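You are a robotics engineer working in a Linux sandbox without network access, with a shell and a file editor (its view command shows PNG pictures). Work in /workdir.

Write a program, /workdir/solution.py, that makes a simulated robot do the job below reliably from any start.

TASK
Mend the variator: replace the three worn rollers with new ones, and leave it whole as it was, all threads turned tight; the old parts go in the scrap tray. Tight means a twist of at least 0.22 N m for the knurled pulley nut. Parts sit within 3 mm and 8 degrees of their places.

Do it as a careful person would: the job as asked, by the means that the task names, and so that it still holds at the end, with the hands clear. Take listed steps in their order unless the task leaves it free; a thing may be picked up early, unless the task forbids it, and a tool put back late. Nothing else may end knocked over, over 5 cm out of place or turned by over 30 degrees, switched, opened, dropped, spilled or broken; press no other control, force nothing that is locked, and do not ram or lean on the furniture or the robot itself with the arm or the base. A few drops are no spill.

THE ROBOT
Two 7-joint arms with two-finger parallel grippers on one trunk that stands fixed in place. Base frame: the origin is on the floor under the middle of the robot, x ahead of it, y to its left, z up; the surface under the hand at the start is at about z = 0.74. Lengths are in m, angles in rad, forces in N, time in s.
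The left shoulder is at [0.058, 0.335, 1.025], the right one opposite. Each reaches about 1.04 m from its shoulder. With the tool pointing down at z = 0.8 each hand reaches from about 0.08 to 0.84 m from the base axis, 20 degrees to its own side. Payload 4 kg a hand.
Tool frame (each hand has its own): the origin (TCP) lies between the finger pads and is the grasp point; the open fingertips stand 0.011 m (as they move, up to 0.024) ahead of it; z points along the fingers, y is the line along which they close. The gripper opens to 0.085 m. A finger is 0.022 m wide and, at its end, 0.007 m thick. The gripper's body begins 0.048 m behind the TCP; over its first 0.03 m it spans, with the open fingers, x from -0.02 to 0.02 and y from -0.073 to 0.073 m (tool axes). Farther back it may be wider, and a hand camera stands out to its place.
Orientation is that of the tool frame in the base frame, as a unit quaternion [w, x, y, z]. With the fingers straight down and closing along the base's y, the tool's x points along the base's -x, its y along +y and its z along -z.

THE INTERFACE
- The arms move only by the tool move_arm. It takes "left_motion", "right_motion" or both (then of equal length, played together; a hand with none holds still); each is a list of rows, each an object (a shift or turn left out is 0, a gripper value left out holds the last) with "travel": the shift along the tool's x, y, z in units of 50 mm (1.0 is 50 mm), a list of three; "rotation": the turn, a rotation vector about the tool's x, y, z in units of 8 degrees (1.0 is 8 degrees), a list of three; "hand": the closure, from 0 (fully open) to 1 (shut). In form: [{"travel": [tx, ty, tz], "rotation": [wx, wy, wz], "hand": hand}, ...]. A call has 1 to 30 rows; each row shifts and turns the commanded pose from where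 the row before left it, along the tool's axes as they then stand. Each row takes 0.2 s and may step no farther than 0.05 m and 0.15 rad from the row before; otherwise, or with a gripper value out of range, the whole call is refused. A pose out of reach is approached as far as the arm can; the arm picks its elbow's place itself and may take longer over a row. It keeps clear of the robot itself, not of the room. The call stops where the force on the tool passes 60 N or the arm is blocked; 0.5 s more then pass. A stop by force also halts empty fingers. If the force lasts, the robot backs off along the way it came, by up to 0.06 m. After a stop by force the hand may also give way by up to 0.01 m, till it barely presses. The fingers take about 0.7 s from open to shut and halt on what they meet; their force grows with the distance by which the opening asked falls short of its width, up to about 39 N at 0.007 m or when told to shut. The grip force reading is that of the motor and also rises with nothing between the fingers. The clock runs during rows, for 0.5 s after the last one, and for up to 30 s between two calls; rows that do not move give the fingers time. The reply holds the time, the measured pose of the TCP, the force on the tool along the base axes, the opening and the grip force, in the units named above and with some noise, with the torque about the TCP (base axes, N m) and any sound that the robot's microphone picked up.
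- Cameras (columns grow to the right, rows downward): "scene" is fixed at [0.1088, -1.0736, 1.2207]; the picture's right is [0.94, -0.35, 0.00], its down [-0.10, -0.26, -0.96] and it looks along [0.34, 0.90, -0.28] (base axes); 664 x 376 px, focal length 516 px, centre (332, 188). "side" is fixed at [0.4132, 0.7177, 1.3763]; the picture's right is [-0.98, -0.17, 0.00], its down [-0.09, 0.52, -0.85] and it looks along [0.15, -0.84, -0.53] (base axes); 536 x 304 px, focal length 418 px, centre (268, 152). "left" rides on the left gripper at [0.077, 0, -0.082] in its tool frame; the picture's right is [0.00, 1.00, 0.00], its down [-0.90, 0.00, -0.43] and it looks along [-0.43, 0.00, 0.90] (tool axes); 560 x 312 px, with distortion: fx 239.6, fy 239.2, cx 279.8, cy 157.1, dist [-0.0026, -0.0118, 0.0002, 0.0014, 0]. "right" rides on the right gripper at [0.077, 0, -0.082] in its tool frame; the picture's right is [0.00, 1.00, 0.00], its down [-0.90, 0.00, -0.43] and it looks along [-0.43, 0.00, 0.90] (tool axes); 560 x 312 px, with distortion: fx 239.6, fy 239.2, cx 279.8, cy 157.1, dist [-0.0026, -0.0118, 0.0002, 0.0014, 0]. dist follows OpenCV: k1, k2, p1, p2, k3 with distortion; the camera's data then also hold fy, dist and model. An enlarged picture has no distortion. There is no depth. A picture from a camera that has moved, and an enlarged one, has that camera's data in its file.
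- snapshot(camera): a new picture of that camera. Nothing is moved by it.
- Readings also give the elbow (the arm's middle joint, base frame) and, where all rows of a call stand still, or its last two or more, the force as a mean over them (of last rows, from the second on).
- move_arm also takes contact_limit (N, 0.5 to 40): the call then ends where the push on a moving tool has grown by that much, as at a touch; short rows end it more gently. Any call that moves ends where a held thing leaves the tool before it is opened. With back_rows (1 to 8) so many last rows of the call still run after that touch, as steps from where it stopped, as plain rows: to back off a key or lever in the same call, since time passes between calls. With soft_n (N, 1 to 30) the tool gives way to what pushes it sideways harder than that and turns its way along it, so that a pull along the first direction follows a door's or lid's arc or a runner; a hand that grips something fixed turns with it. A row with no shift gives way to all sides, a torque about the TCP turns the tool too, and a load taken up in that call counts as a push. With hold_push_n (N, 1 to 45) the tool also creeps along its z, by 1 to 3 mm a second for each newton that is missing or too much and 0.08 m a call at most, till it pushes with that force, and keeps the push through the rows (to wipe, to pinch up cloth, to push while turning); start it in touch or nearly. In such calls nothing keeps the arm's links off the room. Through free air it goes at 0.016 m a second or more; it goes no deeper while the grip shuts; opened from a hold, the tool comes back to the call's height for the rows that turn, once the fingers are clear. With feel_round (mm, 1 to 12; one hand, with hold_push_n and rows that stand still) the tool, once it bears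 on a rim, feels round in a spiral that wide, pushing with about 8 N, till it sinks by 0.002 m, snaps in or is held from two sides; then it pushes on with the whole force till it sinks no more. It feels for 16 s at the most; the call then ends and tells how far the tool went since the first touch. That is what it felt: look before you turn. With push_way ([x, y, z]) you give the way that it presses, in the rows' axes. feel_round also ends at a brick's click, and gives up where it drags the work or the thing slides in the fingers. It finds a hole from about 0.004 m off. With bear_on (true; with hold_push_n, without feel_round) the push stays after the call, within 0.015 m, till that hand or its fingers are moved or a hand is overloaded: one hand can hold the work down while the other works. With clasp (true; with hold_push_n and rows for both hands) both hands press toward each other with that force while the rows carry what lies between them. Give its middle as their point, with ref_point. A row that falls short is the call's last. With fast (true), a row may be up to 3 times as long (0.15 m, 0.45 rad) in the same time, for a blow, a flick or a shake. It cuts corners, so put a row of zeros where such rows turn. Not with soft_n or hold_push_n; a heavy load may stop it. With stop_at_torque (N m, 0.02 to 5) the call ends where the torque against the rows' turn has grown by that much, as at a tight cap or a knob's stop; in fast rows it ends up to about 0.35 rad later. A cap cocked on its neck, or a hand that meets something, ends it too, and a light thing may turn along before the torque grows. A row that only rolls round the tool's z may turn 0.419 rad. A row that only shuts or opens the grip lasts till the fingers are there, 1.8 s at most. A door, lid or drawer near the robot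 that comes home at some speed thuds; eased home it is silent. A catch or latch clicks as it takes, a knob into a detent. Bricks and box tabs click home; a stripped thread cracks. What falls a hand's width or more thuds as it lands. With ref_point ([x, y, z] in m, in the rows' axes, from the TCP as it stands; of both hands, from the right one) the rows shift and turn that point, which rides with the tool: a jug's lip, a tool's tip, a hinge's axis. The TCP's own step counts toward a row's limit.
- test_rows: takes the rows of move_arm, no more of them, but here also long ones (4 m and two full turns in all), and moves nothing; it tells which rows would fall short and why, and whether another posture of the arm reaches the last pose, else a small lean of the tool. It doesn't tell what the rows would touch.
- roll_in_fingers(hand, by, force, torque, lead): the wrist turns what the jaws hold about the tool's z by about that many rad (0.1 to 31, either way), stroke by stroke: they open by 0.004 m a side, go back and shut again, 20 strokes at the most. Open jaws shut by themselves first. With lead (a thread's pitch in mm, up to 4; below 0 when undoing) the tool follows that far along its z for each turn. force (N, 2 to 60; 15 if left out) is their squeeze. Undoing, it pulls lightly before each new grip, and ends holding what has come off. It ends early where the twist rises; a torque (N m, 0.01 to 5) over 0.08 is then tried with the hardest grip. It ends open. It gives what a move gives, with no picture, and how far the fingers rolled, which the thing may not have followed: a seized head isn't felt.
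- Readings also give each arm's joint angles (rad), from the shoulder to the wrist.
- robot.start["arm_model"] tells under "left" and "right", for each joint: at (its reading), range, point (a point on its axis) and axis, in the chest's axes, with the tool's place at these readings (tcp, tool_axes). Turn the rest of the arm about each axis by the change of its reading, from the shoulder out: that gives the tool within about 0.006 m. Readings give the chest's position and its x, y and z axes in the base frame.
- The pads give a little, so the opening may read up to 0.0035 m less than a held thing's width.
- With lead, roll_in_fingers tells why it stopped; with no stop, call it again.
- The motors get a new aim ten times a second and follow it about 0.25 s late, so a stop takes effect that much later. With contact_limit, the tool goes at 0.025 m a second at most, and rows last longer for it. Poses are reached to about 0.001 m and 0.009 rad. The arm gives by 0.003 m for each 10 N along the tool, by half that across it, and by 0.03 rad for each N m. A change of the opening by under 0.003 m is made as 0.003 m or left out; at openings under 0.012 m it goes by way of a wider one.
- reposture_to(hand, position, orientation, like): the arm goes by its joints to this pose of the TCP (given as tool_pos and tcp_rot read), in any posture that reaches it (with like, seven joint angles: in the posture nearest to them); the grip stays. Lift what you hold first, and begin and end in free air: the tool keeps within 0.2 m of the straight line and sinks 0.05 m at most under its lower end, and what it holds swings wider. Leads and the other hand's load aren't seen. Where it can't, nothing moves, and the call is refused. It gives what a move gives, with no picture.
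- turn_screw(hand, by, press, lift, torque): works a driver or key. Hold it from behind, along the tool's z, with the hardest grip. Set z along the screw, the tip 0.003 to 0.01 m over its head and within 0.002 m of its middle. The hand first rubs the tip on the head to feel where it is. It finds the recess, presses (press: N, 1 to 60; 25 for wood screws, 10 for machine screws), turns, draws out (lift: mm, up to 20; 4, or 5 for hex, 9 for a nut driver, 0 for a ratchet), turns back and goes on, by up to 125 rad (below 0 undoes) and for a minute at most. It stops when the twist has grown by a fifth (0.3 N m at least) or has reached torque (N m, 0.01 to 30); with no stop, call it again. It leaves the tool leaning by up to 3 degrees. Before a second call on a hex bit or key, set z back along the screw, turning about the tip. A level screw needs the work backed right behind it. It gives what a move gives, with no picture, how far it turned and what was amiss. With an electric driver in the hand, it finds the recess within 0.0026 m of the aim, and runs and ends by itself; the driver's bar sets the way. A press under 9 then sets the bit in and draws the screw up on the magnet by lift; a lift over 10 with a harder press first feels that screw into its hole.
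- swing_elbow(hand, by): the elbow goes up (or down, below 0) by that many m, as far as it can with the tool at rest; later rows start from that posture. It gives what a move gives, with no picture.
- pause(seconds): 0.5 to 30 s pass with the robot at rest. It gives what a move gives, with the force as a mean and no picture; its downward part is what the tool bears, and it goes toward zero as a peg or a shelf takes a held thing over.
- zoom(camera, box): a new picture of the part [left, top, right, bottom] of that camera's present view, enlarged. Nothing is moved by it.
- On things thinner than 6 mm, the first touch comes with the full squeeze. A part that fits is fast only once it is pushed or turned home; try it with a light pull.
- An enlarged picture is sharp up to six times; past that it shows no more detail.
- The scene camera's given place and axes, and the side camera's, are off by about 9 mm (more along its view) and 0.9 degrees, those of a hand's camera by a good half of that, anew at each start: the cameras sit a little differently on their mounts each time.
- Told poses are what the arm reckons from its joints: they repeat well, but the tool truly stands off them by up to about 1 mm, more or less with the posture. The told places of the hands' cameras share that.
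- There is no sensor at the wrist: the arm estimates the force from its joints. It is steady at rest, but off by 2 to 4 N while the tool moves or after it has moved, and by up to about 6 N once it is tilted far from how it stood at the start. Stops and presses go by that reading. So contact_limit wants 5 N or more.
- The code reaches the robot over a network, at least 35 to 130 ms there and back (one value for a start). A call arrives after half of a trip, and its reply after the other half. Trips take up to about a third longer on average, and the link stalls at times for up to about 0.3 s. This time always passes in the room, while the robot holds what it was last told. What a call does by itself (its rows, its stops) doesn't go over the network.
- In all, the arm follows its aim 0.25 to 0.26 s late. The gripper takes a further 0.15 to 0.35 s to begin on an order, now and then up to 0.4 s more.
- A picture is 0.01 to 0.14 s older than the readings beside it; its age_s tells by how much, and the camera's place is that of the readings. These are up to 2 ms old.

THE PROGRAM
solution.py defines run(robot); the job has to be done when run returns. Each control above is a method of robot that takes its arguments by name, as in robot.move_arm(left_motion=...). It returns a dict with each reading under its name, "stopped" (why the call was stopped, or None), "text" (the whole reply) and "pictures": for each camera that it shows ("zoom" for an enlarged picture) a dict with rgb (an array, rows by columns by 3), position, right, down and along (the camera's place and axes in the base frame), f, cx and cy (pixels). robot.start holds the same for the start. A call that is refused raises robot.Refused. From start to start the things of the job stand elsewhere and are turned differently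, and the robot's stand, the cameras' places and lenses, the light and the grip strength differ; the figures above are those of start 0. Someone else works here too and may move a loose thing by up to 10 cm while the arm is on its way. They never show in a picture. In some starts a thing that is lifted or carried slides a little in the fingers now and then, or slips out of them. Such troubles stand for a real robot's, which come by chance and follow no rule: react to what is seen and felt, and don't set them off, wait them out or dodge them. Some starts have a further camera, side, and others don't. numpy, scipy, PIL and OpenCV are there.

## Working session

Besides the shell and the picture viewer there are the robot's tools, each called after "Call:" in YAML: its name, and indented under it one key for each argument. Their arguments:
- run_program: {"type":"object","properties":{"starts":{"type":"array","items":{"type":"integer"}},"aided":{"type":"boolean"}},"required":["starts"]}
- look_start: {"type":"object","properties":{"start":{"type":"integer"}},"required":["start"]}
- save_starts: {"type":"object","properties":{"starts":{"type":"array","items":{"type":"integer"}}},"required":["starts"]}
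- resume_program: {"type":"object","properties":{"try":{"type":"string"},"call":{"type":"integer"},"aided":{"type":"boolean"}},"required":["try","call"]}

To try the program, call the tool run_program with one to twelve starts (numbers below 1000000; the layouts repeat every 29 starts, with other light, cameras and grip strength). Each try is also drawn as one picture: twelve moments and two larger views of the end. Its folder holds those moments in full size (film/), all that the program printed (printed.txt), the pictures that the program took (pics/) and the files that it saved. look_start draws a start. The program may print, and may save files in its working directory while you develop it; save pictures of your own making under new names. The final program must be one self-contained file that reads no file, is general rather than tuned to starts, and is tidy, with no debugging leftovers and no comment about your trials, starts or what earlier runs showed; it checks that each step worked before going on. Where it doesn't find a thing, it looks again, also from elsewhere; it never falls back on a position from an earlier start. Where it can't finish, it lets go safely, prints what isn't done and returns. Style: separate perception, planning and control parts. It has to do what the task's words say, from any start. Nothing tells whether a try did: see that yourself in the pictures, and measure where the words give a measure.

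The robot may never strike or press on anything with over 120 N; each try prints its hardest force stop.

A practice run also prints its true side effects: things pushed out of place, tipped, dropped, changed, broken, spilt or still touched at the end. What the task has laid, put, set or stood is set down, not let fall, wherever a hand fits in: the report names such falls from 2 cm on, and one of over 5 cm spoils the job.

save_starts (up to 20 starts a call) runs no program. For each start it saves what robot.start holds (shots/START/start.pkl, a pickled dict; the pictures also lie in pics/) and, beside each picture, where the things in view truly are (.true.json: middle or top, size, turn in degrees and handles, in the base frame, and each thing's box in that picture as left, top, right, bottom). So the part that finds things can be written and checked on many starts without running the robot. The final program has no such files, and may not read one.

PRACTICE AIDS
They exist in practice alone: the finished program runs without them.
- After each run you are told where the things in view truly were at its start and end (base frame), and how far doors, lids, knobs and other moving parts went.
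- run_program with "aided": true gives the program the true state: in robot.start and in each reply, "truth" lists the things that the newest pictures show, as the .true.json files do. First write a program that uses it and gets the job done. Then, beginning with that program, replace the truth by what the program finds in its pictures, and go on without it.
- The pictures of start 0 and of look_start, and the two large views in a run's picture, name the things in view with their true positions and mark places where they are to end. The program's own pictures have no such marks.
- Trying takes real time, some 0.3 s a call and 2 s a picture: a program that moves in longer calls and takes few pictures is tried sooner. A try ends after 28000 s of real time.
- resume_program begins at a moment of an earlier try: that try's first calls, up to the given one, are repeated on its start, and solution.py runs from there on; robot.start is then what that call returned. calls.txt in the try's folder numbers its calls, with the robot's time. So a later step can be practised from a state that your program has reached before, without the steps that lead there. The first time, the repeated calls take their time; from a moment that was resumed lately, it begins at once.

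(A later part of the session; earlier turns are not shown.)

```bash
cd /workdir && cat src/d_control.py && cat src/c_plan.py
```

```text
# ======================================================================================
# Control: moving, gripping and looking with one hand
# ======================================================================================

BRISK, LADEN, CAREFUL, CREEP = 0.04, 0.025, 0.008, 0.0015       # lengths of a row
TOUCH, TUG = 7.0, 18.0
FREE_AIR = BENCH_Z + 0.28
USUAL_POSTURE = [0.0, 0.35, -0.4, 1.45, 0.15, 1.45]              # all joints but the last


def row(shift=(0, 0, 0), turn=(0, 0, 0)):
    """A row for move_arm, from metres and radians in tool axes."""
    return {"travel": np.divide(shift, 0.05).tolist(), "rotation": np.divide(turn, np.radians(8)).tolist()}


class Hand:
    """One arm with its gripper and its camera. held is the part in the fingers, placed in the tool frame."""

    def __init__(self, robot, side, scene):
        self.robot, self.side, self.readings = robot, side, robot.start
        model = robot.start["arm_model"][side]
        self.roll_sense = np.sign(np.dot(model["axis"][6], model["tool_axes"][2]))
        self.eye = Eye(robot.start["pictures"][side], self.told)
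        self.reach = Reach(model, Pose(robot.start["chest position"], np.array(robot.start["chest axes"]).T))
        self.plan = Planner(scene, self.reach, self.eye)
        self.held = None
        self.least_width = 0.0          # fingers that shut further than this have lost their load
        self.lost_at = None

    @property
    def told(self):
        w, x, y, z = self.readings[self.side + "_tcp_rot"]
        return Pose(self.readings[self.side + "_tool_pos"], Rotation.from_quat([x, y, z, w]).as_matrix())

    @property
    def tool(self):
        return self.told @ self.eye.fingers

    @property
    def opening(self):
        return self.readings[self.side + "_grip_width"]

    @property
    def joints(self):
        return self.readings[self.side + "_joint angles"]

    @property
    def twist(self):
        return np.pi - self.roll_sense * self.joints[6]

    def send(self, rows, **options):
        """One call to the arm. Gives the reason if it was stopped."""
        self.readings = self.robot.move_arm(**{self.side + "_motion": rows}, **options)
        stopped = self.readings["stopped"]
        if self.held and stopped:
            self.readings = self.robot.pause(seconds=0.5)
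        if self.held and self.opening < self.least_width:
            kind, self.lost_at = self.held.kind, self.tool.p
            self.open(WIDTH[kind] + 0.005)
            raise Trouble(f"the {kind} slipped out of the fingers")
        return stopped

    def play(self, poses, **options):
        """Runs through the poses. Tells whether a touch that was asked for ended the move."""
        for first in range(0, len(poses), 30):
            chunk = poses[first:first + 30]
            for _ in range(2):
                told = [self.told] + [pose @ self.eye.fingers.inverse() for pose in chunk]
                steps = [before.inverse() @ pose for before, pose in zip(told, told[1:])]
                stopped = self.send([row(step.p, rotation_vector(step.R)) for step in steps], **options)
                miss = self.tool.inverse() @ chunk[-1]
                if "contact_limit" in options and (stopped or np.linalg.norm(miss.p) > 0.005):
                    return True
                there = np.linalg.norm(miss.p) < 0.005 and np.linalg.norm(rotation_vector(miss.R)) < 0.02
                if stopped or there or np.linalg.norm(miss.p) > 0.02:
                    break
                chunk = line(self.tool, chunk[-1], CAREFUL)
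            if stopped or not there:
                raise Trouble(f"the {self.side} arm did not get there ({stopped or 'out of reach'})")
        return False

    def travel(self, goal):
        """Goes to the goal over everything that is in the way."""
        self.play(self.plan.route(self.tool, self.twist, goal, self.opening, self.held, LADEN if self.held else BRISK))

    def swing_over(self, goal):
        """Rises and goes by the joints to free air over the goal, in the posture nearest to the usual one."""
        with suppress(Trouble):
            self.slide(self.reach.raised(self.tool, FREE_AIR), BRISK)
        told = self.reach.raised(goal, FREE_AIR) @ self.eye.fingers.inverse()
        self.readings = self.robot.reposture_to(
            hand=self.side, position=told.p.tolist(),
            orientation=np.roll(Rotation.from_matrix(told.R).as_quat(), 1).tolist(),
            like=[*USUAL_POSTURE, float(self.roll_sense * (np.pi - self.reach.twist(told)))])

    def straighten(self):
        """Brings the arm into its usual posture, with the elbow up, if it has left it."""
        if abs(self.joints[0]) > 1.6 or abs(self.twist - self.reach.twist(self.tool)) > 0.5:
            outward = (self.tool.p - self.reach.shoulder) * [1, 1, 0]
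            point = self.tool.p + (np.clip(np.linalg.norm(outward), 0.42, 0.62) * unit(outward) - outward)
            self.swing_over(Pose(point, attitude(self.reach.facing(point))))

    def slide(self, goal, step=CAREFUL):
        self.play(line(self.tool, goal, step) + [goal])

    def back_off(self, distance=HOVER):
        self.slide(self.tool.shifted(-distance * self.tool.R[:, 2]))

    def arrive(self, goal, within=0.0005):
        """Comes down on the goal exactly. The joints stick, so a correction takes a new run-up."""
        behind = goal.shifted(-0.006 * goal.R[:, 2])
        for _ in range(2):
            self.play(line(self.tool, behind, CAREFUL) + [behind] + line(behind, goal, 0.003))
            if np.linalg.norm(goal.local(self.tool.p)[:2]) < within:
                break

    def touch(self, goal, step=CREEP, force=TOUCH):
        """Creeps toward the goal till it is there or bears on something. A first stop is tried once more."""
        way = unit(goal.p - self.tool.p)
        for _ in range(4):
            before = self.tool
            rest = before.shifted(way * ((goal.p - before.p) @ way))
            if not self.play(line(before, rest, step), contact_limit=force):
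                return False
            if np.linalg.norm(self.tool.p - before.p) < 0.001:
                break
        return True

    def feel_in(self):
        """Presses the held part on the edge that it has landed on, and circles till it sinks."""
        self.send([row()] * 3, hold_push_n=8, feel_round=4)

    def pull(self):
        """Pulls lightly and steadily on the held part. Tells whether it gives."""
        before = self.tool
        self.send([row()] * 8, hold_push_n=6, push_way=[0, 0, -1])
        return before.local(self.tool.p)[2] < -0.004

    def press_and_turn(self, angle):
        self.send([row(turn=np.sign(angle) * 0.01 * UP)] * round(abs(angle) / 0.01), hold_push_n=6, soft_n=5)

    def open(self, opening):
        self.held = None
        if abs(opening - self.opening) > 0.001:
            self.send([{"hand": max(0.0, 1 - opening / FULL_OPENING)}, {}])

    def let_go(self):
        """Lowers the held part onto whatever is below, and leaves it there."""
        self.touch(Pose([*self.tool.p[:2], BENCH_Z], self.tool.R), 0.004)
        self.open(self.opening + 0.009)
        self.back_off()

    def close_in(self, grasp, part):
        """Goes down round the part and grips it."""
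        self.arrive(grasp.tool @ Pose(-0.025 * UP))
        self.touch(grasp.tool, 0.003)
        if np.linalg.norm(self.tool.p - grasp.tool.p) > 0.003:
            raise Trouble(f"the fingers met something over the {part.kind}")
        self.grip(part, grasp)

    def grip(self, part, grasp):
        """Shuts the fingers on the part, which must have the grasp's width."""
        self.send([{"hand": 1.0}, {}, {}])
        if abs(self.opening - grasp.width) > grasp.leeway:
            self.open(max(grasp.opening, self.opening + 0.004))
            raise Trouble(f"the fingers missed the {part.kind}")
        self.held = Part(part.kind, self.tool.inverse() @ part.pose)
        self.least_width = 0.75 * min(self.opening, WIDTH[part.kind]) - 0.002

    def spin(self, angle, torque):
        """Turns the nut on its thread with the fingers. Gives the reason if it ended early."""
        self.readings = self.robot.roll_in_fingers(hand=self.side, by=angle, force=25, torque=torque,
                                                   lead=float(np.sign(angle) * THREAD_PITCH * 1000))
        return self.readings["stopped"] or ""

    def look(self, point=None, radius=None, at_load=False):
        """A view of everything, or an enlarged one of the ball round a point."""
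        box = [0, 0, *self.eye.size.tolist()] if point is None else self.eye.box_round(self.tool, point, radius)
        self.readings = {**self.readings, **self.robot.zoom(camera=self.side, box=box)}
        view = View(self.readings["pictures"]["zoom"], self.eye, self.told.p, self.opening)
        if self.held and not at_load:
            view.hide(placed(self.held.solids, view.tool), 0.004)
        return view

# ======================================================================================
# Planning: poses within reach and clear of everything, and the ways between them
# ======================================================================================

MOST_STRETCH = 0.726        # from the shoulder to the wrist
TWIST_MARGIN = 0.8          # kept from the ends of the last joint
ROW_TURN = 0.13
HOVER = 0.045               # how far the tool stands back from a grasp to look at it
SIGHT = np.array([-np.sin(0.26), 0, np.cos(0.26)])      # from a hand's camera past its fingers, in tool axes
TILTS = np.radians([0, 8, 16, 24, 32, 42])
ENDS_HOLD = np.array([0.0, 1.0, 0.0])                   # the axis of a roller held by its ends, in tool axes
PLAYS = (0.012, 0.007)                                  # how much wider than a roller the fingers may come in
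INWARD = 0.003                                          # how far the fingers keep off a channel's middle
SCOOP_SLOPE, SCOOP_OPENING = np.radians(35), 0.03       # of fingers that reach under the plate's rim
TIP_ABOVE = {"nut": 0.003, "plate": 0.005}              # the fingertips over the underside of a gripped part


@dataclass
class Grasp:
    """Where the tool closes, how wide it comes in, the width that it closes on, and what speaks against it."""
    tool: Pose
    opening: float
    width: float
    cost: float = 0.0
    leeway: float = 0.005       # how far the width may turn out different
    propped: Part = None        # for a scoop under the plate's rim: the plate when it is raised, to be gripped
    closing: Pose = None        # and the tool's pose then

    @property
    def hover(self):
        return self.tool.shifted(-HOVER * self.tool.R[:, 2])


def flat_grasp(part, yaw):
    """Takes the nut, or the plate by its hub, from above."""
    width = WIDTH[part.kind]
    grip = Pose((TIP_ABOVE[part.kind] + fingertip(width)) * UP, attitude(yaw - part.pose.yaw))
    return Grasp(part.pose @ grip, width + 0.013, width)


def round_axis(axis, hold, spins):
    """Tool attitudes that put hold (in tool axes) along axis. A spin of zero gives the most upright one."""
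    def frame(first, second):
        second = unit(second - first * (first @ second))
        return np.stack([first, second, np.cross(first, second)], 1)

    upright = frame(axis, np.array([1e-6, 0, -1])) @ frame(hold, UP).T
    return [rotation(axis * spin) @ upright for spin in spins]


def roller_grasp(centre, matrix, width, play, offset=0.0, past=0.001):
    """Takes a roller that lies offset along the tool's x, with the fingertips that far past its middle."""
    tool = Pose(centre - matrix @ [offset, 0, fingertip(width) - past], matrix)
    return Grasp(tool, width + play, width, 80 * (0.004 - past) + 20 * abs(offset))


def stations(tool):
    """A pose as six numbers that can be blended: place, tilt and yaw."""
    tilt, yaw = tilt_and_yaw(tool.R)
    return np.array([*tool.p, *tilt[:2], yaw])


def blend(start, end, step):
    """The poses of the rows from one station to another."""
    change = end - start
    count = max(np.linalg.norm(change[:3]) / step, (np.linalg.norm(change[3:5]) + abs(change[5])) / ROW_TURN)
    return [Pose(s[:3], rotation([*s[3:5], 0]) @ attitude(s[5]))
            for s in np.linspace(start, end, int(count) + 2)[1:]]


def line(start, goal, step):
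    """The poses of the rows straight to a goal, turning the short way."""
    start, end = stations(start), stations(goal)
    end[5] = start[5] + wrapped(end[5] - start[5])
    return blend(start, end, step)


class Reach:
    """What one arm can reach with its elbow up."""

    def __init__(self, model, chest):
        self.shoulder, elbow, wrist, tcp = chest([*(model["point"][i] for i in (1, 3, 5)), model["tcp"]])
        self.upper, self.fore, self.hand = np.linalg.norm([elbow - self.shoulder, wrist - elbow, tcp - wrist], axis=1)

    def azimuth(self, point):
        return bearing(point - self.shoulder)

    def to_wrist(self, tool):
        return tool([0, 0, -self.hand]) - self.shoulder

    def limbs(self, tool):
        """The directions of the upper arm and the forearm."""
        wrist = self.to_wrist(tool)
        length, way = np.linalg.norm(wrist), unit(wrist)
        along = (self.upper ** 2 - self.fore ** 2 + length ** 2) / (2 * length)
        elbow = along * way + np.sqrt(max(self.upper ** 2 - along ** 2, 1e-6)) * unit(UP - way * way[2])
        return unit(elbow), unit(wrist - elbow)

    def twist(self, tool):
        """The roll of the last joint, from 0 to 2 pi between its ends."""
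        return bearing(-self.limbs(tool)[1] @ tool.R) % (2 * np.pi)

    def spans(self, tool):
        """Whether the pose is in reach in some posture."""
        return 0.3 < np.linalg.norm(self.to_wrist(tool)) < MOST_STRETCH

    def allows(self, tool):
        """Whether the pose is in reach in the usual posture."""
        if not self.spans(tool):
            return False
        upper, fore = self.limbs(tool)
        bend = np.cross(fore, tool.R[:, 2])
        return (fore @ tool.R[:, 2] > -0.35 and bend @ unit(np.cross(upper, fore)) > 0.2
                and abs(self.twist(tool) - np.pi) < np.pi - TWIST_MARGIN)

    def tilted(self, tool, angle, aside=0.0):
        """The tool turned about its TCP to point away from the shoulder, or that far aside from there."""
        return Pose(tool.p, rotation(angle * heading(self.azimuth(tool.p) + aside - np.pi / 2)) @ tool.R)

    def raised(self, tool, height):
        """The tool lifted to the height, and tilted as far as it takes to stay in reach."""
        tool = Pose([*tool.p[:2], max(height, tool.p[2])], tool.R)
        for _ in range(30):
            if np.linalg.norm(self.to_wrist(tool)) < MOST_STRETCH + 0.002:
                break
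            tool = self.tilted(tool, 0.02)
        return tool

    def facing(self, point, twist=np.pi):
        """The yaw that gives a hanging tool this twist at the point."""
        return self.azimuth(point) + twist


class Planner:
    """Chooses poses and routes for one arm in the scene."""
< truncated lines 320-326 >
        over_cradles = np.hypot(scene.to_cradles(points), np.maximum(points[:, 2] - scene.bench_z - CRADLE_TOP, 0))
        gaps = [0.05, over_cradles.min()]
        for solid in scene.solids(but) + ROBOT_SOLIDS:
            near = points[(abs(points - solid.pose.p) < np.linalg.norm(solid.half) + 0.05).all(1)]
            gaps.append(solid.gap(near).min(initial=1.0))
        return min(gaps)

    def room(self, poses, opening, held=None, but=None, over_bench=0.0):
        """How near the hand and its load come to anything. The bench counts as that much higher, more for the body."""
        shape = hand_points(round(opening, 3))
        shape = np.vstack([shape, held.points]) if held else shape
        points = np.vstack([pose(shape) for pose in poses])
        lowest = (points[:, 2] - np.tile(0.008 * (shape[:, 2] < -0.02), len(poses))).min()
        return min(self.gap(points, but), lowest - self.scene.bench_z - over_bench)

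    def route(self, tool, twist, goal, opening, held, step):
        """The rows' poses up, across and down to the goal, as low as is safe."""
        swing = self.reach.twist(goal) - twist + wrapped(self.reach.azimuth(goal.p) - self.reach.azimuth(tool.p))
        at_ends = min(0.006, self.room([tool, goal], opening, held) - 0.001)
        for height in self.scene.bench_z + np.arange(0.05, 0.33, 0.015):
            corners = [stations(p) for p in (tool, self.reach.raised(tool, height), self.reach.raised(goal, height), goal)]
            for before, corner, turn in zip(corners, corners[1:], (0, swing, 0)):
                corner[5] = before[5] + turn + wrapped(corner[5] - before[5] - turn)
            legs = list(zip(corners, corners[1:]))
            if (self.room(blend(*legs[1], 0.015), opening, held, over_bench=0.022) > 0.011
                    and self.room(blend(*legs[0], 0.015) + blend(*legs[2], 0.015), opening, held) > at_ends):
                rows = [blend(*leg, step) for leg in legs if abs(leg[1] - leg[0]).max() > 1e-4]
                return [pose for leg in rows for pose in leg + leg[-1:]]
        raise Trouble("there is no clear way for the hand")

    # ---- Where to look from

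    def viewpoints(self, point, distance, twists, opening, held=None, tilts=TILTS, depth=0.035, aside=0.0):
        """For each twist in turn, the least tilted pose from which the camera sees to that depth round the point."""
        for twist in twists:
            for tilt in tilts:
                matrix = self.reach.tilted(Pose(point, attitude(self.reach.facing(point, twist))), tilt, aside).R
                tool = Pose(point - matrix @ (self.eye.mount.p + distance * SIGHT), matrix)
                ray = point + np.outer(np.linspace(depth, distance, 20), -matrix @ SIGHT)
                if (self.reach.allows(tool) and self.room([tool], opening, held, over_bench=0.025) > 0.02
                        and self.gap(ray) > 0.012):
                    yield tool
                    break

    def viewpoint(self, point, distance, twist, opening, held=None, depth=0.035, unlike=None):
        """The pose that sees the point with the twist nearest to the given one, and unlike another pose; or None."""
        twists = sorted(np.linspace(1, 2 * np.pi - 1, 11), key=lambda t: abs(t - twist))
        return next((pose for aside in (0, 0.8, -0.8, 1.6, -1.6)
                     for pose in self.viewpoints(point, distance, twists, opening, held, TILTS, depth, aside)
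                     if unlike is None or np.linalg.norm((pose.R - unlike.R) @ SIGHT) > 0.25), None)

    # ---- Where to grip

    def slot_grasp(self, slot):
        """Holds a roller in its channel, a little inward, where the fingers clear the posts."""
        outward = unit((slot.p - self.scene.variator.p) * [1, 1, 0])
        for lean in np.radians([0, 2, 4, 6, 8]):
            grasps = [roller_grasp(slot.p, matrix, 2 * ROLLER_HALF, 0.005, INWARD * np.sign(matrix[:, 0] @ outward))
                      for sign in (1, -1) for matrix in round_axis(sign * slot.R[:, 2], ENDS_HOLD, (lean, -lean))]
            grasps = [grasp for grasp in grasps if self.reach.allows(grasp.tool) and self.reach.allows(grasp.hover)]
            if grasps:
                return min(grasps, key=lambda grasp: abs(self.reach.twist(grasp.tool) - np.pi))
        raise Trouble("a channel is out of reach")

    def best_grasp(self, part, grasps, least_room):
        """The grasp that is upright and has room, if there is one."""
        best, lowest = None, np.inf
        for grasp in sorted(grasps, key=lambda grasp: grasp.tool.tilt + grasp.cost):
            cost = grasp.tool.tilt + grasp.cost
            if (cost < lowest and grasp.tool.R[2, 2] < -0.65
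                    and self.reach.allows(grasp.tool) and self.reach.allows(grasp.hover)):
                room = self.room(line(grasp.hover, grasp.tool, 0.016), grasp.opening, but=part)
                cost += 60 * max(0.0, 0.008 - room) + 0.05 * abs(self.reach.twist(grasp.tool) - np.pi)
                if room > least_room and cost < lowest:
                    best, lowest = grasp, cost
        return best

    def ends_grasp(self, roller, offset=0.0):
        """Takes a lying roller by its ends, as it must be held to go into a channel."""
        grasps = [roller_grasp(roller.pose.p, matrix, 2 * ROLLER_HALF, play, offset)
                  for sign, play in product((1, -1), PLAYS)
                  for matrix in round_axis(sign * roller.pose.R[:, 2], ENDS_HOLD, np.radians(np.arange(-35, 36, 5)))]
        return self.best_grasp(roller, grasps, 0.003)

    def side_grasp(self, part, slants):
        """Takes a roller or the nut by its round side. With no slant, the fingers come in square to its axis."""
        width = 2 * part.solids[0].half[0]
        grasps = [roller_grasp(part.middle, matrix, width, play, past=past)
                  for sign, slant in product((1, -1), np.radians(slants))
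                  for matrix in round_axis(sign * part.pose.R[:, 2], rotation([0, -slant, 0])[:, 0],
                                           np.radians(np.arange(0, 360, 10))) if matrix[2, 2] < 0
                  for play, past in product(PLAYS, (0.004, 0.001, -0.002)) if past > -0.0035 * abs(np.sin(slant))]
        return self.best_grasp(part, grasps, 0.001)

    def pinch(self, roller, pasts):
        """Takes a wedged roller from above by whatever sticks out. It turns as the fingers shut."""
        grasps, width = [], 2 * ROLLER_R
        for yaw, tilt in product(np.arange(36) * np.pi / 18, TILTS[:4]):
            matrix = self.reach.tilted(Pose(roller.middle, attitude(yaw)), tilt).R
            play = np.ptp(roller.points @ matrix[:, 1]) - width + 0.003
            grasps += [replace(roller_grasp(roller.middle, matrix, width, play, offset, past), leeway=0.007)
                       for offset, past in product(np.linspace(-0.008, 0.008, 5), pasts)]
        return self.best_grasp(roller, grasps, 0.0)

    def top_grasp(self, part, pitch=0.0):
        """Takes the nut, or the plate by its hub, along its axis or pitched from it."""
        tips = Pose(fingertip(WIDTH[part.kind]) * UP)
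        lean = tips @ Pose(-0.011 * np.sin(abs(pitch)) * UP, rotation([0, pitch, 0])) @ tips.inverse()
        grasps = [flat_grasp(part, yaw) for yaw in np.arange(24) * np.pi / 12]
        return self.best_grasp(part, [replace(grasp, tool=grasp.tool @ lean) for grasp in grasps], 0.001)

    def any_grasp(self, part):
        """An upright grasp that lifts the part at all; if there is one, such that it can be laid down properly."""
        if part.kind == "plate" and part.pose.R[2, 2] < 0:
            return min(self.scoops(part), key=lambda grasp: grasp.cost, default=None)
        if part.kind in FLAT_KINDS:
            grasps = [self.top_grasp(part, pitch) for pitch in np.linspace(-0.45, 0.45, 7)]
            grasps += [self.side_grasp(part, (-40, 40))] if part.kind == "nut" and part.pose.tilt > 0.7 else []
        else:
            grasps = [self.ends_grasp(part), self.side_grasp(part, range(-45, 46, 15))]
            if part.kind == "worn roller" or not any(grasps):
                grasps.append(self.side_grasp(part, (-90, -75, -60, 60, 75)))
            if not any(grasps):
                grasps.append(self.pinch(part, (0.003, 0.0)) or self.pinch(part, (-0.003, -0.006)))
        return min(filter(None, grasps), key=lambda grasp: grasp.tool.tilt, default=None)

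    def way_up(self, tool, held):
        """The poses that lift a part just gripped, by way of getting it out from under the variator's dish."""
        lying_there = Part(held.kind, tool @ held.pose)
        outward = (lying_there.middle - self.scene.variator.p) * [1, 1, 0]
        under = RIM_R + SIZE[held.kind] + 0.008 - np.linalg.norm(outward)
        if under < 0 or self.scene.perched(lying_there):
            return [tool.shifted(0.03 * UP)]
        return [tool.shifted(rise * UP + out * unit(outward)) for rise, out in ((0.012, 0), (0.012, under), (0.03, under))]

    def scoops(self, plate):
        """Grasps of a plate that lies on its hub: a fingertip goes under the rim and props it up on its far side."""
        bench_z, normal = self.scene.bench_z, plate.pose.R[:, 2]
        for angle, roll in product(np.arange(24) * np.pi / 12, (1, -1)):
            ahead, slope = heading(angle), rotation(angle * UP) @ rotation([0, SCOOP_SLOPE, 0])
            along, _, across = slope.T
            matrix = np.stack([np.cross(roll * across, along), roll * across, along], 1)
            tip = plate.middle - (PLATE_R - 0.01) * ahead + (PLATE_R * (normal @ ahead) / normal[2] - 0.005) * UP
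            low = Pose(tip + SCOOP_OPENING / 2 * across - fingertip(SCOOP_OPENING) * along, matrix)
            middle = np.array([*plate.middle[:2], bench_z + 0.002]) + PLATE_R * (ahead - along)
            grasp = Grasp(low, SCOOP_OPENING, PLATE_TOP, propped=Part("plate", Pose(middle, slope @ FINGERS_DOWN)),
                          closing=Pose(middle - (PLATE_R - 0.016 + fingertip(PLATE_TOP)) * along, matrix))
            poses = [grasp.hover, low, grasp.closing]
            if tip[2] > bench_z + 0.008 and all(map(self.reach.spans, poses)):
                room = self.room(poses, SCOOP_OPENING, but=plate, over_bench=-0.02)
                if room > 0.002:
                    yield replace(grasp, cost=60 * max(0.0, 0.015 - room) + (not all(map(self.reach.allows, poses))))

    # ---- Where to put down

    def resting(self, held, point, tool, opening):
        """Tool poses that rest the held part on the point, the most upright and least turned first."""
        if held.kind in FLAT_KINDS:
            flat = rotation((tool @ held.pose).yaw * UP) @ held.pose.R.T
            tilt = tilt_and_yaw(flat)[0]
            matrices = [rotation(turn * UP) @ rotation(-tilt * share) @ flat for turn in np.arange(12) * np.pi / 6
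                        for share in ((0, 0.3, 0.6) if held.pose.tilt > 0.3 else (0,))]
        else:
            matrices = [matrix for yaw in np.arange(16) * np.pi / 8
                        for matrix in round_axis(heading(yaw), held.pose.R[:, 2], np.radians(np.arange(-28, 29, 7)))]
            if abs(held.pose.R[2, 2]) > 0.2:
                matrices += [self.reach.tilted(Pose(point, attitude(yaw)), tilt).R
                             for yaw, tilt in product(np.arange(12) * np.pi / 6, TILTS[:5:2])]
        shape = np.vstack([held.points, *(pad.corners(0.001) for pad in finger_solids(opening)[1::6])])
        poses = [Pose([*(point - matrix @ held.middle)[:2], point[2] - (shape @ matrix[2]).min()], matrix)
                 for matrix in matrices if matrix[2, 2] < -0.6]
        poses = [pose for pose in poses if self.reach.allows(pose) and self.reach.allows(pose.shifted(0.03 * UP))]
        weight = {"nut": 1.5, "plate": 1.5, "new roller": -1.5, "worn roller": -0.3}[held.kind]
        return sorted(poses, key=lambda pose: pose.tilt + 0.04 * abs(self.reach.twist(pose) - self.reach.twist(tool))
                      + 0.06 * abs(self.reach.twist(pose) - np.pi) + weight * (pose @ held.pose).tilt)

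    def free_points(self, kind, tool, taker):
        """Points of bare bench with room for a part, where the taker's arm can pick it up; the handiest first."""
        scene = self.scene
        radius = PLATE_R if kind == "plate" else NUT_R
        points = scene.cells[::4, ::4].reshape(-1, 3) * [1, 1, 0] + scene.bench_z * UP
        free = scene.distance_map(~scene.bare)(points) - radius
        points, free = points[free > 0.012], free[free > 0.012]
        for solid in scene.solids():
            free = np.minimum(free, solid.gap(points + 0.01 * UP) - radius - 0.015)
        for point in scene.shunned:
            free = np.minimum(free, apart(points, point) - radius - 0.02)
        stretch = apart(points, taker.shoulder)
        cost = (apart(points, scene.variator.p) + 0.3 * apart(points, tool.p) + 6 * np.maximum(0.045 - free, 0)
                + 3 * np.maximum(abs(stretch - 0.56) - 0.08, 0))
        return [points[i] for i in np.argsort(cost)[:400] if free[i] > 0 and abs(stretch[i] - 0.55) < 0.14]

    def free_spot(self, held, tool, opening, taker):
        """The tool pose that sets the held part down on bare bench."""
        for point in self.free_points(held.kind, tool, taker):
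            for pose in self.resting(held, point, tool, opening)[:12]:
                if self.room([pose], opening, over_bench=-0.002) > 0.002:
                    return pose
        raise Trouble(f"there is no free spot for the {held.kind}")

    def laying_spot(self, held, tool):
        """Where a plate that is held by its rim can be laid with its hub up, and the scoop to run backward for it."""
        for point in self.free_points("plate", tool, self.reach)[::3]:
            for grasp in self.scoops(Part("plate", Pose(point + HUB_TOP * UP, FINGERS_DOWN))):
                if grasp.cost == 0 and (grasp.closing @ held.pose).R[2, 2] > 0:
                    return point, grasp
        raise Trouble("there is no free spot for the plate")

    def tray_spot(self, held, tool, opening):
        """The tool pose that lays the held roller in the tray, clear of its walls and of the others."""
        tray, best, lowest = self.scene.tray, None, np.inf
        for x, y in product(np.linspace(-0.042, 0.042, 7), np.linspace(-0.02, 0.02, 3)):
            point = tray([x, y, TRAY_FLOOR])
            for pose in self.resting(held, point, tool, opening)[:8]:
                if pose.tilt < lowest:
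                    room = self.room(line(pose.shifted(0.03 * UP), pose, 0.016), opening, held)
                    cost = (pose.tilt + 150 * max(0.0, 0.004 - room) + 0.5 * apart(point, tool.p)
                            + sum(apart(point, place) < 0.02 for place in self.scene.shunned))
                    if room > 0.001 and cost < lowest:
                        best, lowest = pose, cost
        if best is None:
            raise Trouble("the tray is out of reach")
        return best
```

```bash
cd /workdir && cat src/z_dev.py && tail -3 solution.py
```

```text
# ---- development tracing ----
import pickle as _pickle, time as _time, traceback as _tb, functools as _ft
np.set_printoptions(precision=4, suppress=True, linewidth=200)
STOP_AFTER = None
_S = {"t": 0.0, "depth": 0, "truth": {}, "n": 0, "job": None, "views": [], "brief": []}
_LOG = open("log.txt", "w")
EXPERIMENT = None


def _fmt(x):
    if isinstance(x, Pose):
        return f"P({x.p[0]:.4f},{x.p[1]:.4f},{x.p[2]:.4f}|y{np.degrees(x.yaw):.1f} zaxis{np.round(x.R[:, 2], 3)})"
    if isinstance(x, Part):
        return f"{x.kind}:{_fmt(x.pose)}"
    if isinstance(x, Hand):
        return x.side
    if isinstance(x, Grasp):
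        return f"G({_fmt(x.tool)} o{x.opening:.3f} w{x.width:.3f})"
    if isinstance(x, View):
        return f"V{getattr(x, 'number', '?')}"
    if isinstance(x, (float, np.floating)):
        return f"{x:.4f}"
    if isinstance(x, (list, tuple)):
        return "[" + ", ".join(_fmt(v) for v in x[:6]) + "]"
    if callable(x) or isinstance(x, (Job, Planner, Outline, Scene)):
        return "."
    return "mask" if isinstance(x, np.ndarray) and x.size > 50 else str(x)


def _log(*a):
    _LOG.write((f"{_S['t']:6.1f} #{_S['n']:<4d}" + " " * _S["depth"] + " ".join(map(str, a))).replace(" zaxis[0. 0. 1.]", "").replace(" zaxis[ 0.  0. -1.]", "").replace(" -> None", "") + "\n")
    _LOG.flush()
    if a[0] in ("!! TROUBLE", "CRASH", "END"):
        _S["brief"].append(f"{_S['t']:.0f}s " + " ".join(map(str, a)).replace("!! TROUBLE ", "")[-200:])


def _trace(owner, name, enter=True, after=None):
    fn = owner[name] if isinstance(owner, dict) else getattr(owner, name)

    @_ft.wraps(fn)
    def wrapper(*a, **k):
        args = " ".join(s for s in map(_fmt, a) if s != ".")
        if enter:
            _log(name, args)
        _S["depth"] += 1
        t0 = _time.process_time()
        try:
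            out = fn(*a, **k)
        except Trouble as e:
            if not getattr(e, "logged", False):
                _log("!! TROUBLE", name, e, _S.get("shut", "") if name == "grip" else "")
                e.logged = True
            raise
        finally:
            _S["depth"] -= 1
        if not enter:
            _log(name, args, "->", _fmt(out), after(out, *a) if after else "", f"({_time.process_time() - t0:.1f}s)")
        elif out is not None or after:
            _log(name, "->", _fmt(out), after(out, *a) if after else "")
        if name == STOP_AFTER:
            raise SystemExit
        return out
    if isinstance(owner, dict):
        owner[name] = wrapper
    else:
        setattr(owner, name, wrapper)


_TRUE = {"new roller": "blue roller", "worn roller": "worn roller", "nut": "knurled pulley nut", "plate": "ramp plate"}


def _true(kind, p):
    c = [t for t in _S["truth"].get(_TRUE[kind], [])]
    if not c:
        return ""
    t = min(c, key=lambda t: np.linalg.norm(np.array(t["centre"]) - p))
    dz = {"nut": 0.007, "plate": 0.0085}.get(kind, 0)
    return f"TRUE err_mm {np.round((p + dz * UP - t['centre']) * 1000, 1)} yaw {t['yaw']} tilt {t['tilt']}"


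class _Spy:
    def __init__(self, robot):
        self._r = robot

    def __getattr__(self, name):
        a = getattr(self._r, name)
        if name in ("start", "Refused") or not callable(a):
            return a

        def call(**k):
            r = a(**k)
            _S["n"] += 1
            _S["t"] = r.get("time", _S["t"])
            if name == "move_arm" and [m for key, m in k.items() if key.endswith("_motion")][0][0].get("hand") == 1.0:
                _S["shut"] = r[[key for key in k if key.endswith("_motion")][0][:-6] + "grip_width"]
            if "truth" in r:
                _S["truth"] = {}
                for t in r["truth"]:
                    if "centre" in t:
                        _S["truth"].setdefault(t["name"], []).append(t)
            extra = [l for l in r["text"].split("\n") if name != "zoom"
                     and not l.startswith(("left_", "right_", "chest", "time", "truth")) and "joints allow" not in l and "as much as was asked" not in l]
            if extra:
                _log("  >>", name, extra)
            if name == "zoom":
                _S["last_pic"] = r["pictures"]["zoom"]
            return r
        return call


_look = Hand.look


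def _look2(self, *a, **k):
    v = _look(self, *a, **k)
    v.number = _S["n"]
    _S["views"].append(dict(n=_S["n"], tcp=self.told.p, side=self.side, opening=self.opening, held=self.held and (self.held.kind, self.held.pose.p, self.held.pose.R),
                            error=(self.eye.error.p, self.eye.error.R), fingers=self.eye.fingers.p, cal=self.eye.calibrated, truth=_S["truth"]))
    return v


Hand.look = _look2
_h = lambda out, h, *a: f"at {_fmt(h.tool)} tw{h.twist:.2f}/{h.reach.twist(h.tool):.2f} o{h.opening:.4f} F{h.readings[h.side + '_contact_force']}"
for _n in [n for n in vars(Job) if not n.startswith("_") and n not in ("run", "renewed", "over_axis", "missing", "next_step", "step_with", "undone", "forget")]:
    _trace(Job, _n)
_trace(Hand, "travel", False, _h)
_play, _arrive = Hand.play, Hand.arrive


def _play2(self, poses, **k):
    out = _play(self, poses, **k)
    _S.setdefault("errs", []).append(np.round(poses[-1].local(self.tool.p) * 1000, 1) if poses else None)
    return out


def _arrive2(self, goal, *a):
    _S["errs"] = []
    _arrive(self, goal, *a)
    _log("arrive", _fmt(goal), "errs", *_S["errs"])


INJECT = {}
HELPER = False
_send, _play3 = Hand.send, _play2


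def _play4(self, poses, **k):
    if INJECT and self.held and not k:
        rng = _S.setdefault("rng", np.random.default_rng(int(abs(self.robot.start["right_tool_pos"][0]) * 1e4) + INJECT["seed"]))
        if not hasattr(self.held, "doom"):
            self.held.doom = rng.random() < INJECT[self.held.kind] and _S.get("drops", 0) < INJECT["most"] and (INJECT.get("near", 0.1) if rng.random() < INJECT.get("share", 0.8) else 9)
        near = [i for i, p in enumerate(poses[:27]) if INJECT.get("from", -1) < apart(p.p, _S["job"].scene.variator.p) < self.held.doom]
        if near and len(poses) > 8:
            _S["drop_row"], _S["drops"] = int(rng.choice(near)), _S.get("drops", 0) + 1
    return _play3(self, poses, **k)


def _send2(self, rows, **k):
    i = _S.pop("drop_row", None)
    if i is not None:
        rows = rows[:i + 3]
        rows[i]["hand"] = 1 - (self.opening + 0.012) / FULL_OPENING
        self.robot.move_arm(**{self.side + "_motion": rows})
        self.robot.pause(seconds=2)
        t = _S["truth"].get(_TRUE[self.held.kind], [])
        _log("DROP", self.held.kind, "row", i, "variator", _S["job"].scene.variator.p, [(x["centre"], x["tilt"]) for x in t])
        rows, k = [{"hand": 1.0}, {}], {}
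    return _send(self, rows, **k)


Hand.play, Hand.arrive, Hand.send = _play4, _arrive2, _send2
for _n in ("grip", "spin", "swing_over", "feel_in", "press_and_turn", "pull"):
    _trace(Hand, _n, False, _h)
_trace(Hand, "touch", False, lambda o, h, g, *a: f"err_mm {np.round(g.local(h.tool.p) * 1000, 1)} F{h.readings[h.side + '_contact_force']}")
_G = globals()
_trace(_G, "spot_variator", False)
_trace(_G, "sight_variator", False, lambda o, v, ol, g: f"agree {agreement([v], ol, o):.2f}")
_trace(_G, "calibrate", False, lambda o, vs, ol, ss: f"eye {vs[0].eye.error.p * 1000} {rotation_vector(vs[0].eye.error.R)} " + _true("nut", o[0].p + NUT_SEAT * UP))
_trace(_G, "on_axis", False, lambda o, v, k, s: f"agree {agreement([v], FLAT_OUTLINES[k], o):.2f} " + _true(k, o.p) if o else "")
_trace(_G, "locate", False, lambda o, p, *a: _true(p.kind, o.p) if o else "")
_trace(_G, "locate_again", False, lambda o, p, *a: _true(p.kind, o.p) if o else "")
_trace(_G, "locate_held", False, lambda o, p, v: _true(p.kind, v.tool(o.p)) if o else "")
_trace(_G, "slot_contents", False)
_trace(_G, "sight_fingers", False)
_trace(_G, "spot_plate", False)
_trace(_G, "match_plate", False, lambda o, vs, *a: f"agree {agreement(vs, PLATE_OUTLINE, o):.2f} " + _true("plate", o.p) if o else "")
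_trace(_G, "spot_drum", False, lambda o, vs, k, *a: _true(k, o.p) if o else "")
_trace(Scene, "note_in_place", False)
_trace(_G, "looks_free", False)
_trace(Scene, "note", False, lambda o, s, v, *a: f"tray {_fmt(s.tray)} leaflet {s.leaflet and _fmt(s.leaflet.pose(-s.leaflet.half * [1, 0, 1]))} " + " ".join(f"{p.kind[0:3]}{np.round(p.pose.p[:2], 3)}" for p in s.parts))
_ends, _any = Planner.ends_grasp, Planner.any_grasp


def _barred(self, part):
    job = _S["job"]
    if HELPER and self is job.hand.plan and part.kind == "new roller":
        far = _S.setdefault("far", min(job.scene.loose("new roller"), key=lambda p: apart(p.middle, job.helper.reach.shoulder)).middle)
        return apart(far, part.middle) < 0.015


Planner.ends_grasp = lambda self, part, *a: None if _barred(self, part) else _ends(self, part, *a)
Planner.any_grasp = lambda self, part: None if _barred(self, part) else _any(self, part)
_trace(Planner, "any_grasp", False)
_trace(Planner, "pinch", False)
_trace(Planner, "laying_spot", False)
_run, _init = run, Job.__init__


def _init2(self, robot):
    _init(self, robot)
    _S["job"] = self


Job.__init__ = _init2


def run(robot):
    try:
        (EXPERIMENT or _run)(_Spy(robot))
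        _log("END")
    except SystemExit:
        _log("STOPPED EARLY")
    except Exception:
        _log("CRASH", _tb.format_exc())
    job = _S["job"]
    s = job.scene
    cv2.imwrite("map.png", np.stack([s.bare, s.seen, s.cradles], -1).astype(np.uint8) * 255)
    _pickle.dump(dict(views=_S["views"], eyes={h.side: dict(mount=(h.eye.told_mount.p, h.eye.told_mount.R), colour=h.eye.bench_colour, f=h.eye.f, centre=h.eye.centre, size=h.eye.size) for h in job.hands},
                      variator=s.variator and (s.variator.p, s.variator.R)), open("views.pkl", "wb"))
    print("; ".join(_S["brief"][:4] + _S["brief"][4:][-2:]))
                      variator=s.variator and (s.variator.p, s.variator.R)), open("views.pkl", "wb"))
    print("; ".join(_S["brief"][:4] + _S["brief"][4:][-2:]))
INJECT.update({"seed": 6, "most": 3, "from": 0.025, "near": 0.06, "share": 1, "nut": 0, "plate": 0.9, "new roller": 0, "worn roller": 0})
```

Call:
run_program:
  starts: [27,1,23,74,76,0]
  aided: true

```text
start 27: the program ran to its end; ended at 1251 s after 550 calls; force stops 0; side effects: none; picture: runs/027_start27/film.png
truly, at the start (base frame, m): blue roller middle [0.626, -0.209, 0.751], turned 6.0 degrees; yellow roller middle [0.693, 0.141, 0.801], turned -30.0 degrees; blue roller middle [0.643, 0.062, 0.751], turned 155.0 degrees; blue roller middle [0.408, 0.092, 0.751], turned 86.0 degrees; yellow roller middle [0.627, 0.141, 0.801], turned -150.0 degrees; ramp plate middle [0.661, 0.16, 0.822], turned -90.0 degrees; knurled pulley nut middle [0.66, 0.16, 0.838], turned -90.0 degrees; worn roller middle [0.66, 0.122, 0.801], turned -90.0 degrees; worn roller middle [0.627, 0.179, 0.801], turned 150.0 degrees; scrap tray top [0.698, -0.033, 0.744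], turned -92.0 degrees; roller cradle middle [0.59, -0.06, 0.745], turned -90.0 degrees; scrap tray middle [0.698, -0.033, 0.754], turned -92.0 degrees
truly, at the end (base frame, m): blue roller middle [0.661, 0.122, 0.801], turned 90.0 degrees; yellow roller middle [0.693, 0.141, 0.801], turned -30.0 degrees; blue roller middle [0.627, 0.179, 0.801], turned 150.0 degrees; yellow roller middle [0.66, 0.198, 0.801], turned 90.0 degrees; blue roller middle [0.693, 0.179, 0.801], turned -150.0 degrees; yellow roller middle [0.627, 0.141, 0.801], turned -150.0 degrees; ramp plate middle [0.507, 0.127, 0.748], turned -59.0 degrees; knurled pulley nut middle [0.647, 0.312, 0.747], turned 96.0 degrees; worn roller middle [0.678, -0.047, 0.755], turned -158.0 degrees; worn roller middle [0.681, -0.004, 0.755], turned 0.0 degrees; worn roller middle [0.72, -0.007, 0.755], turned -180.0 degrees; scrap tray top [0.698, -0.033, 0.744], turned -92.0 degrees; roller cradle middle [0.73, 0.38, 0.745], turned -90.0 degrees
Not done: the ramp plate is off; the nut is not tight. Reason: the plate is not where it was.
464s take the new roller has been moved ; 466s measure the new roller is not where it was ; 579s travel the plate slipped out of the fingers ; 664s measure the plate is not where it was ; 1246s measure the plate is not where it was ; 1251s END

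start 1: the program ran to its end; ended at 965 s after 353 calls; force stops 0; side effects: none; picture: runs/027_start1/film.png
truly, at the start (base frame, m): blue roller middle [0.465, -0.079, 0.751], turned -81.0 degrees; blue roller middle [0.725, 0.151, 0.751], turned -142.0 degrees; yellow roller middle [0.61, 0.148, 0.801], turned 90.0 degrees; blue roller middle [0.522, 0.063, 0.751], turned -66.0 degrees; yellow roller middle [0.577, 0.091, 0.801], turned -150.0 degrees; ramp plate middle [0.611, 0.11, 0.822], turned -90.0 degrees; knurled pulley nut middle [0.61, 0.11, 0.838], turned -90.0 degrees; worn roller middle [0.577, 0.129, 0.801], turned 150.0 degrees; scrap tray top [0.635, -0.139, 0.744], turned -91.0 degrees; roller cradle middle [0.54, -0.11, 0.745], turned -90.0 degrees; roller cradle middle [0.68, 0.33, 0.745], turned -90.0 degrees; scrap tray middle [0.635, -0.139, 0.754], turned -91.0 degrees; roller cradle middle [0.73, -0.11, 0.745], turned -90.0 degrees
truly, at the end (base frame, m): blue roller middle [0.578, 0.129, 0.801], turned -30.0 degrees; blue roller middle [0.61, 0.073, 0.801], turned 89.0 degrees; yellow roller middle [0.61, 0.148, 0.801], turned 90.0 degrees; blue roller middle [0.644, 0.129, 0.801], turned 30.0 degrees; yellow roller middle [0.577, 0.091, 0.801], turned -150.0 degrees; ramp plate middle [0.609, 0.109, 0.822], turned 150.0 degrees; knurled pulley nut middle [0.61, 0.11, 0.838], turned -85.0 degrees; worn roller middle [0.636, -0.156, 0.755], turned -68.0 degrees; worn roller middle [0.616, -0.116, 0.756], turned 0.0 degrees; worn roller middle [0.666, -0.112, 0.755], turned 180.0 degrees; scrap tray top [0.636, -0.139, 0.744], turned -91.0 degrees; roller cradle middle [0.68, 0.33, 0.745], turned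 -90.0 degrees
330s travel the plate slipped out of the fingers ; 567s travel the plate slipped out of the fingers ; 675s travel the plate slipped out of the fingers ; 965s END

start 23: the program ran to its end; ended at 1078 s after 419 calls; force stops 0; side effects: none; picture: runs/027_start23/film.png
truly, at the start (base frame, m): blue roller middle [0.763, 0.049, 0.751], turned -88.0 degrees; blue roller middle [0.789, -0.041, 0.751], turned 25.0 degrees; blue roller middle [0.753, -0.134, 0.751], turned 5.0 degrees; yellow roller middle [0.627, -0.059, 0.801], turned -150.0 degrees; ramp plate middle [0.661, -0.04, 0.822], turned -90.0 degrees; knurled pulley nut middle [0.66, -0.04, 0.838], turned -90.0 degrees; worn roller middle [0.66, -0.078, 0.801], turned -90.0 degrees; scrap tray top [0.511, -0.073, 0.744], turned -64.0 degrees; scrap tray middle [0.511, -0.073, 0.754], turned -64.0 degrees; roller cradle middle [0.59, -0.26, 0.745], turned -90.0 degrees; roller cradle middle [0.73, 0.18, 0.745], turned -90.0 degrees
truly, at the end (base frame, m): blue roller middle [0.66, -0.077, 0.801], turned -89.0 degrees; yellow roller middle [0.693, -0.059, 0.801], turned -30.0 degrees; blue roller middle [0.628, -0.021, 0.801], turned -29.0 degrees; blue roller middle [0.693, -0.02, 0.801], turned 31.0 degrees; yellow roller middle [0.627, -0.058, 0.802], turned -150.0 degrees; ramp plate middle [0.66, -0.04, 0.822], turned -89.0 degrees; knurled pulley nut middle [0.66, -0.04, 0.838], turned -102.0 degrees; worn roller middle [0.494, -0.081, 0.756], turned -66.0 degrees; worn roller middle [0.525, -0.093, 0.756], turned 45.0 degrees; worn roller middle [0.478, -0.06, 0.756], turned 29.0 degrees; scrap tray top [0.489, -0.085, 0.744], turned -62.0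 degrees; roller cradle middle [0.59, -0.26, 0.745], turned -90.0 degrees; roller cradle middle [0.78, -0.26, 0.745], turned -90.0 degrees
335s travel the plate slipped out of the fingers ; 685s travel the plate slipped out of the fingers ; 729s travel the plate slipped out of the fingers ; 1078s END

start 74: the program ran to its end; ended at 1024 s after 375 calls; force stops 0; side effects: none; picture: runs/027_start74/film.png
truly, at the start (base frame, m): blue roller middle [0.669, 0.218, 0.751], turned -56.0 degrees; blue roller middle [0.554, 0.022, 0.751], turned -9.0 degrees; yellow roller middle [0.66, 0.148, 0.801], turned 90.0 degrees; blue roller middle [0.498, 0.098, 0.751], turned 1.0 degrees; yellow roller middle [0.627, 0.091, 0.801], turned -150.0 degrees; ramp plate middle [0.66, 0.11, 0.822], turned -90.0 degrees; knurled pulley nut middle [0.66, 0.11, 0.838], turned -90.0 degrees; worn roller middle [0.627, 0.129, 0.801], turned 150.0 degrees; scrap tray top [0.687, -0.088, 0.744], turned -100.0 degrees; roller cradle middle [0.59, -0.11, 0.745], turned -90.0 degrees; scrap tray middle [0.687, -0.088, 0.754], turned -100.0 degrees
truly, at the end (base frame, m): blue roller middle [0.66, 0.073, 0.801], turned -89.0 degrees; yellow roller middle [0.693, 0.091, 0.801], turned -30.0 degrees; blue roller middle [0.628, 0.129, 0.801], turned -29.0 degrees; yellow roller middle [0.66, 0.148, 0.801], turned 90.0 degrees; blue roller middle [0.693, 0.129, 0.801], turned 30.0 degrees; ramp plate middle [0.66, 0.11, 0.822], turned 150.0 degrees; knurled pulley nut middle [0.66, 0.11, 0.838], turned 86.0 degrees; worn roller middle [0.696, -0.102, 0.756], turned -23.0 degrees; worn roller middle [0.696, -0.062, 0.755], turned -67.0 degrees; worn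 roller middle [0.669, -0.084, 0.755], turned -180.0 degrees; scrap tray top [0.687, -0.088, 0.744], turned -100.0 degrees; roller cradle middle [0.73, 0.33, 0.745], turned -90.0 degrees
346s travel the nut slipped out of the fingers ; 374s travel the plate slipped out of the fingers ; 669s travel the plate slipped out of the fingers ; 717s travel the plate slipped out of the fingers ; 1024s END

start 76: the program ran to its end; ended at 1002 s after 374 calls; force stops 0; side effects: none; picture: runs/027_start76/film.png
truly, at the start (base frame, m): blue roller middle [0.594, 0.172, 0.751], turned 165.0 degrees; blue roller middle [0.403, 0.045, 0.751], turned -100.0 degrees; blue roller middle [0.498, -0.011, 0.751], turned 150.0 degrees; yellow roller middle [0.577, 0.041, 0.801], turned -150.0 degrees; ramp plate middle [0.611, 0.06, 0.822], turned -90.0 degrees; knurled pulley nut middle [0.61, 0.06, 0.838], turned -90.0 degrees; worn roller middle [0.61, 0.022, 0.801], turned -90.0 degrees; worn roller middle [0.577, 0.079, 0.801], turned 150.0 degrees; scrap tray top [0.64, -0.113, 0.744], turned -92.0 degrees; roller cradle middle [0.54, -0.16, 0.745], turned -90.0 degrees; scrap tray middle [0.64, -0.113, 0.754], turned -92.0 degrees; roller cradle middle [0.68, 0.28, 0.745], turned -90.0 degrees; roller cradle middle [0.73, -0.16, 0.745], turned -90.0 degrees
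truly, at the end (base frame, m): blue roller middle [0.61, 0.022, 0.801], turned 89.0 degrees; yellow roller middle [0.643, 0.041, 0.801], turned -30.0 degrees; blue roller middle [0.643, 0.079, 0.801], turned 30.0 degrees; blue roller middle [0.577, 0.079, 0.801], turned 149.0 degrees; yellow roller middle [0.578, 0.041, 0.801], turned -149.0 degrees; ramp plate middle [0.611, 0.06, 0.822], turned -90.0 degrees; knurled pulley nut middle [0.61, 0.06, 0.838], turned -125.0 degrees; worn roller middle [0.662, -0.115, 0.755], turned -22.0 degrees; worn roller middle [0.64, -0.072, 0.755], turned -90.0 degrees; worn roller middle [0.62, -0.112, 0.755], turned -157.0 degrees; scrap tray top [0.64, -0.113, 0.744], turned -92.0 degrees; roller cradle middle [0.68, 0.28, 0.745], turned -90.0 degrees
334s travel the plate slipped out of the fingers ; 653s travel the plate slipped out of the fingers ; 695s travel the plate slipped out of the fingers ; 1002s END

start 0: the program ran to its end; ended at 822 s after 281 calls; force stops 0; side effects: none; picture: runs/027_start0/film.png
truly, at the start (base frame, m): blue roller middle [0.551, 0.081, 0.751], turned 71.0 degrees; blue roller middle [0.798, -0.014, 0.751], turned 172.0 degrees; yellow roller middle [0.66, 0.098, 0.801], turned 90.0 degrees; blue roller middle [0.418, -0.157, 0.751], turned -13.0 degrees; yellow roller middle [0.627, 0.041, 0.801], turned -150.0 degrees; ramp plate middle [0.661, 0.06, 0.822], turned -90.0 degrees; knurled pulley nut middle [0.66, 0.06, 0.838], turned -90.0 degrees; worn roller middle [0.66, 0.022, 0.801], turned -90.0 degrees; worn roller middle [0.627, 0.079, 0.801], turned 150.0 degrees; scrap tray top [0.696, -0.126, 0.744], turned -94.0 degrees; roller cradle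 middle [0.59, -0.16, 0.745], turned -90.0 degrees; roller cradle middle [0.73, 0.28, 0.745], turned -90.0 degrees; scrap tray middle [0.696, -0.126, 0.754], turned -94.0 degrees; roller cradle middle [0.78, -0.16, 0.745], turned -90.0 degrees
truly, at the end (base frame, m): blue roller middle [0.693, 0.079, 0.801], turned -150.0 degrees; blue roller middle [0.659, 0.021, 0.801], turned 90.0 degrees; yellow roller middle [0.66, 0.098, 0.801], turned 90.0 degrees; blue roller middle [0.628, 0.079, 0.801], turned -30.0 degrees; yellow roller middle [0.627, 0.041, 0.801], turned -150.0 degrees; ramp plate middle [0.661, 0.06, 0.822], turned -90.0 degrees; knurled pulley nut middle [0.66, 0.06, 0.838], turned -101.0 degrees; worn roller middle [0.69, -0.147, 0.756], turned -45.0 degrees; worn roller middle [0.701, -0.104, 0.756], turned -67.0 degrees; worn roller middle [0.668, -0.134, 0.756], turned 157.0 degrees; scrap tray top [0.696, -0.126, 0.744], turned -94.0 degrees; roller cradle middle [0.73, 0.28, 0.745], turned -90.0 degrees
822s END
```

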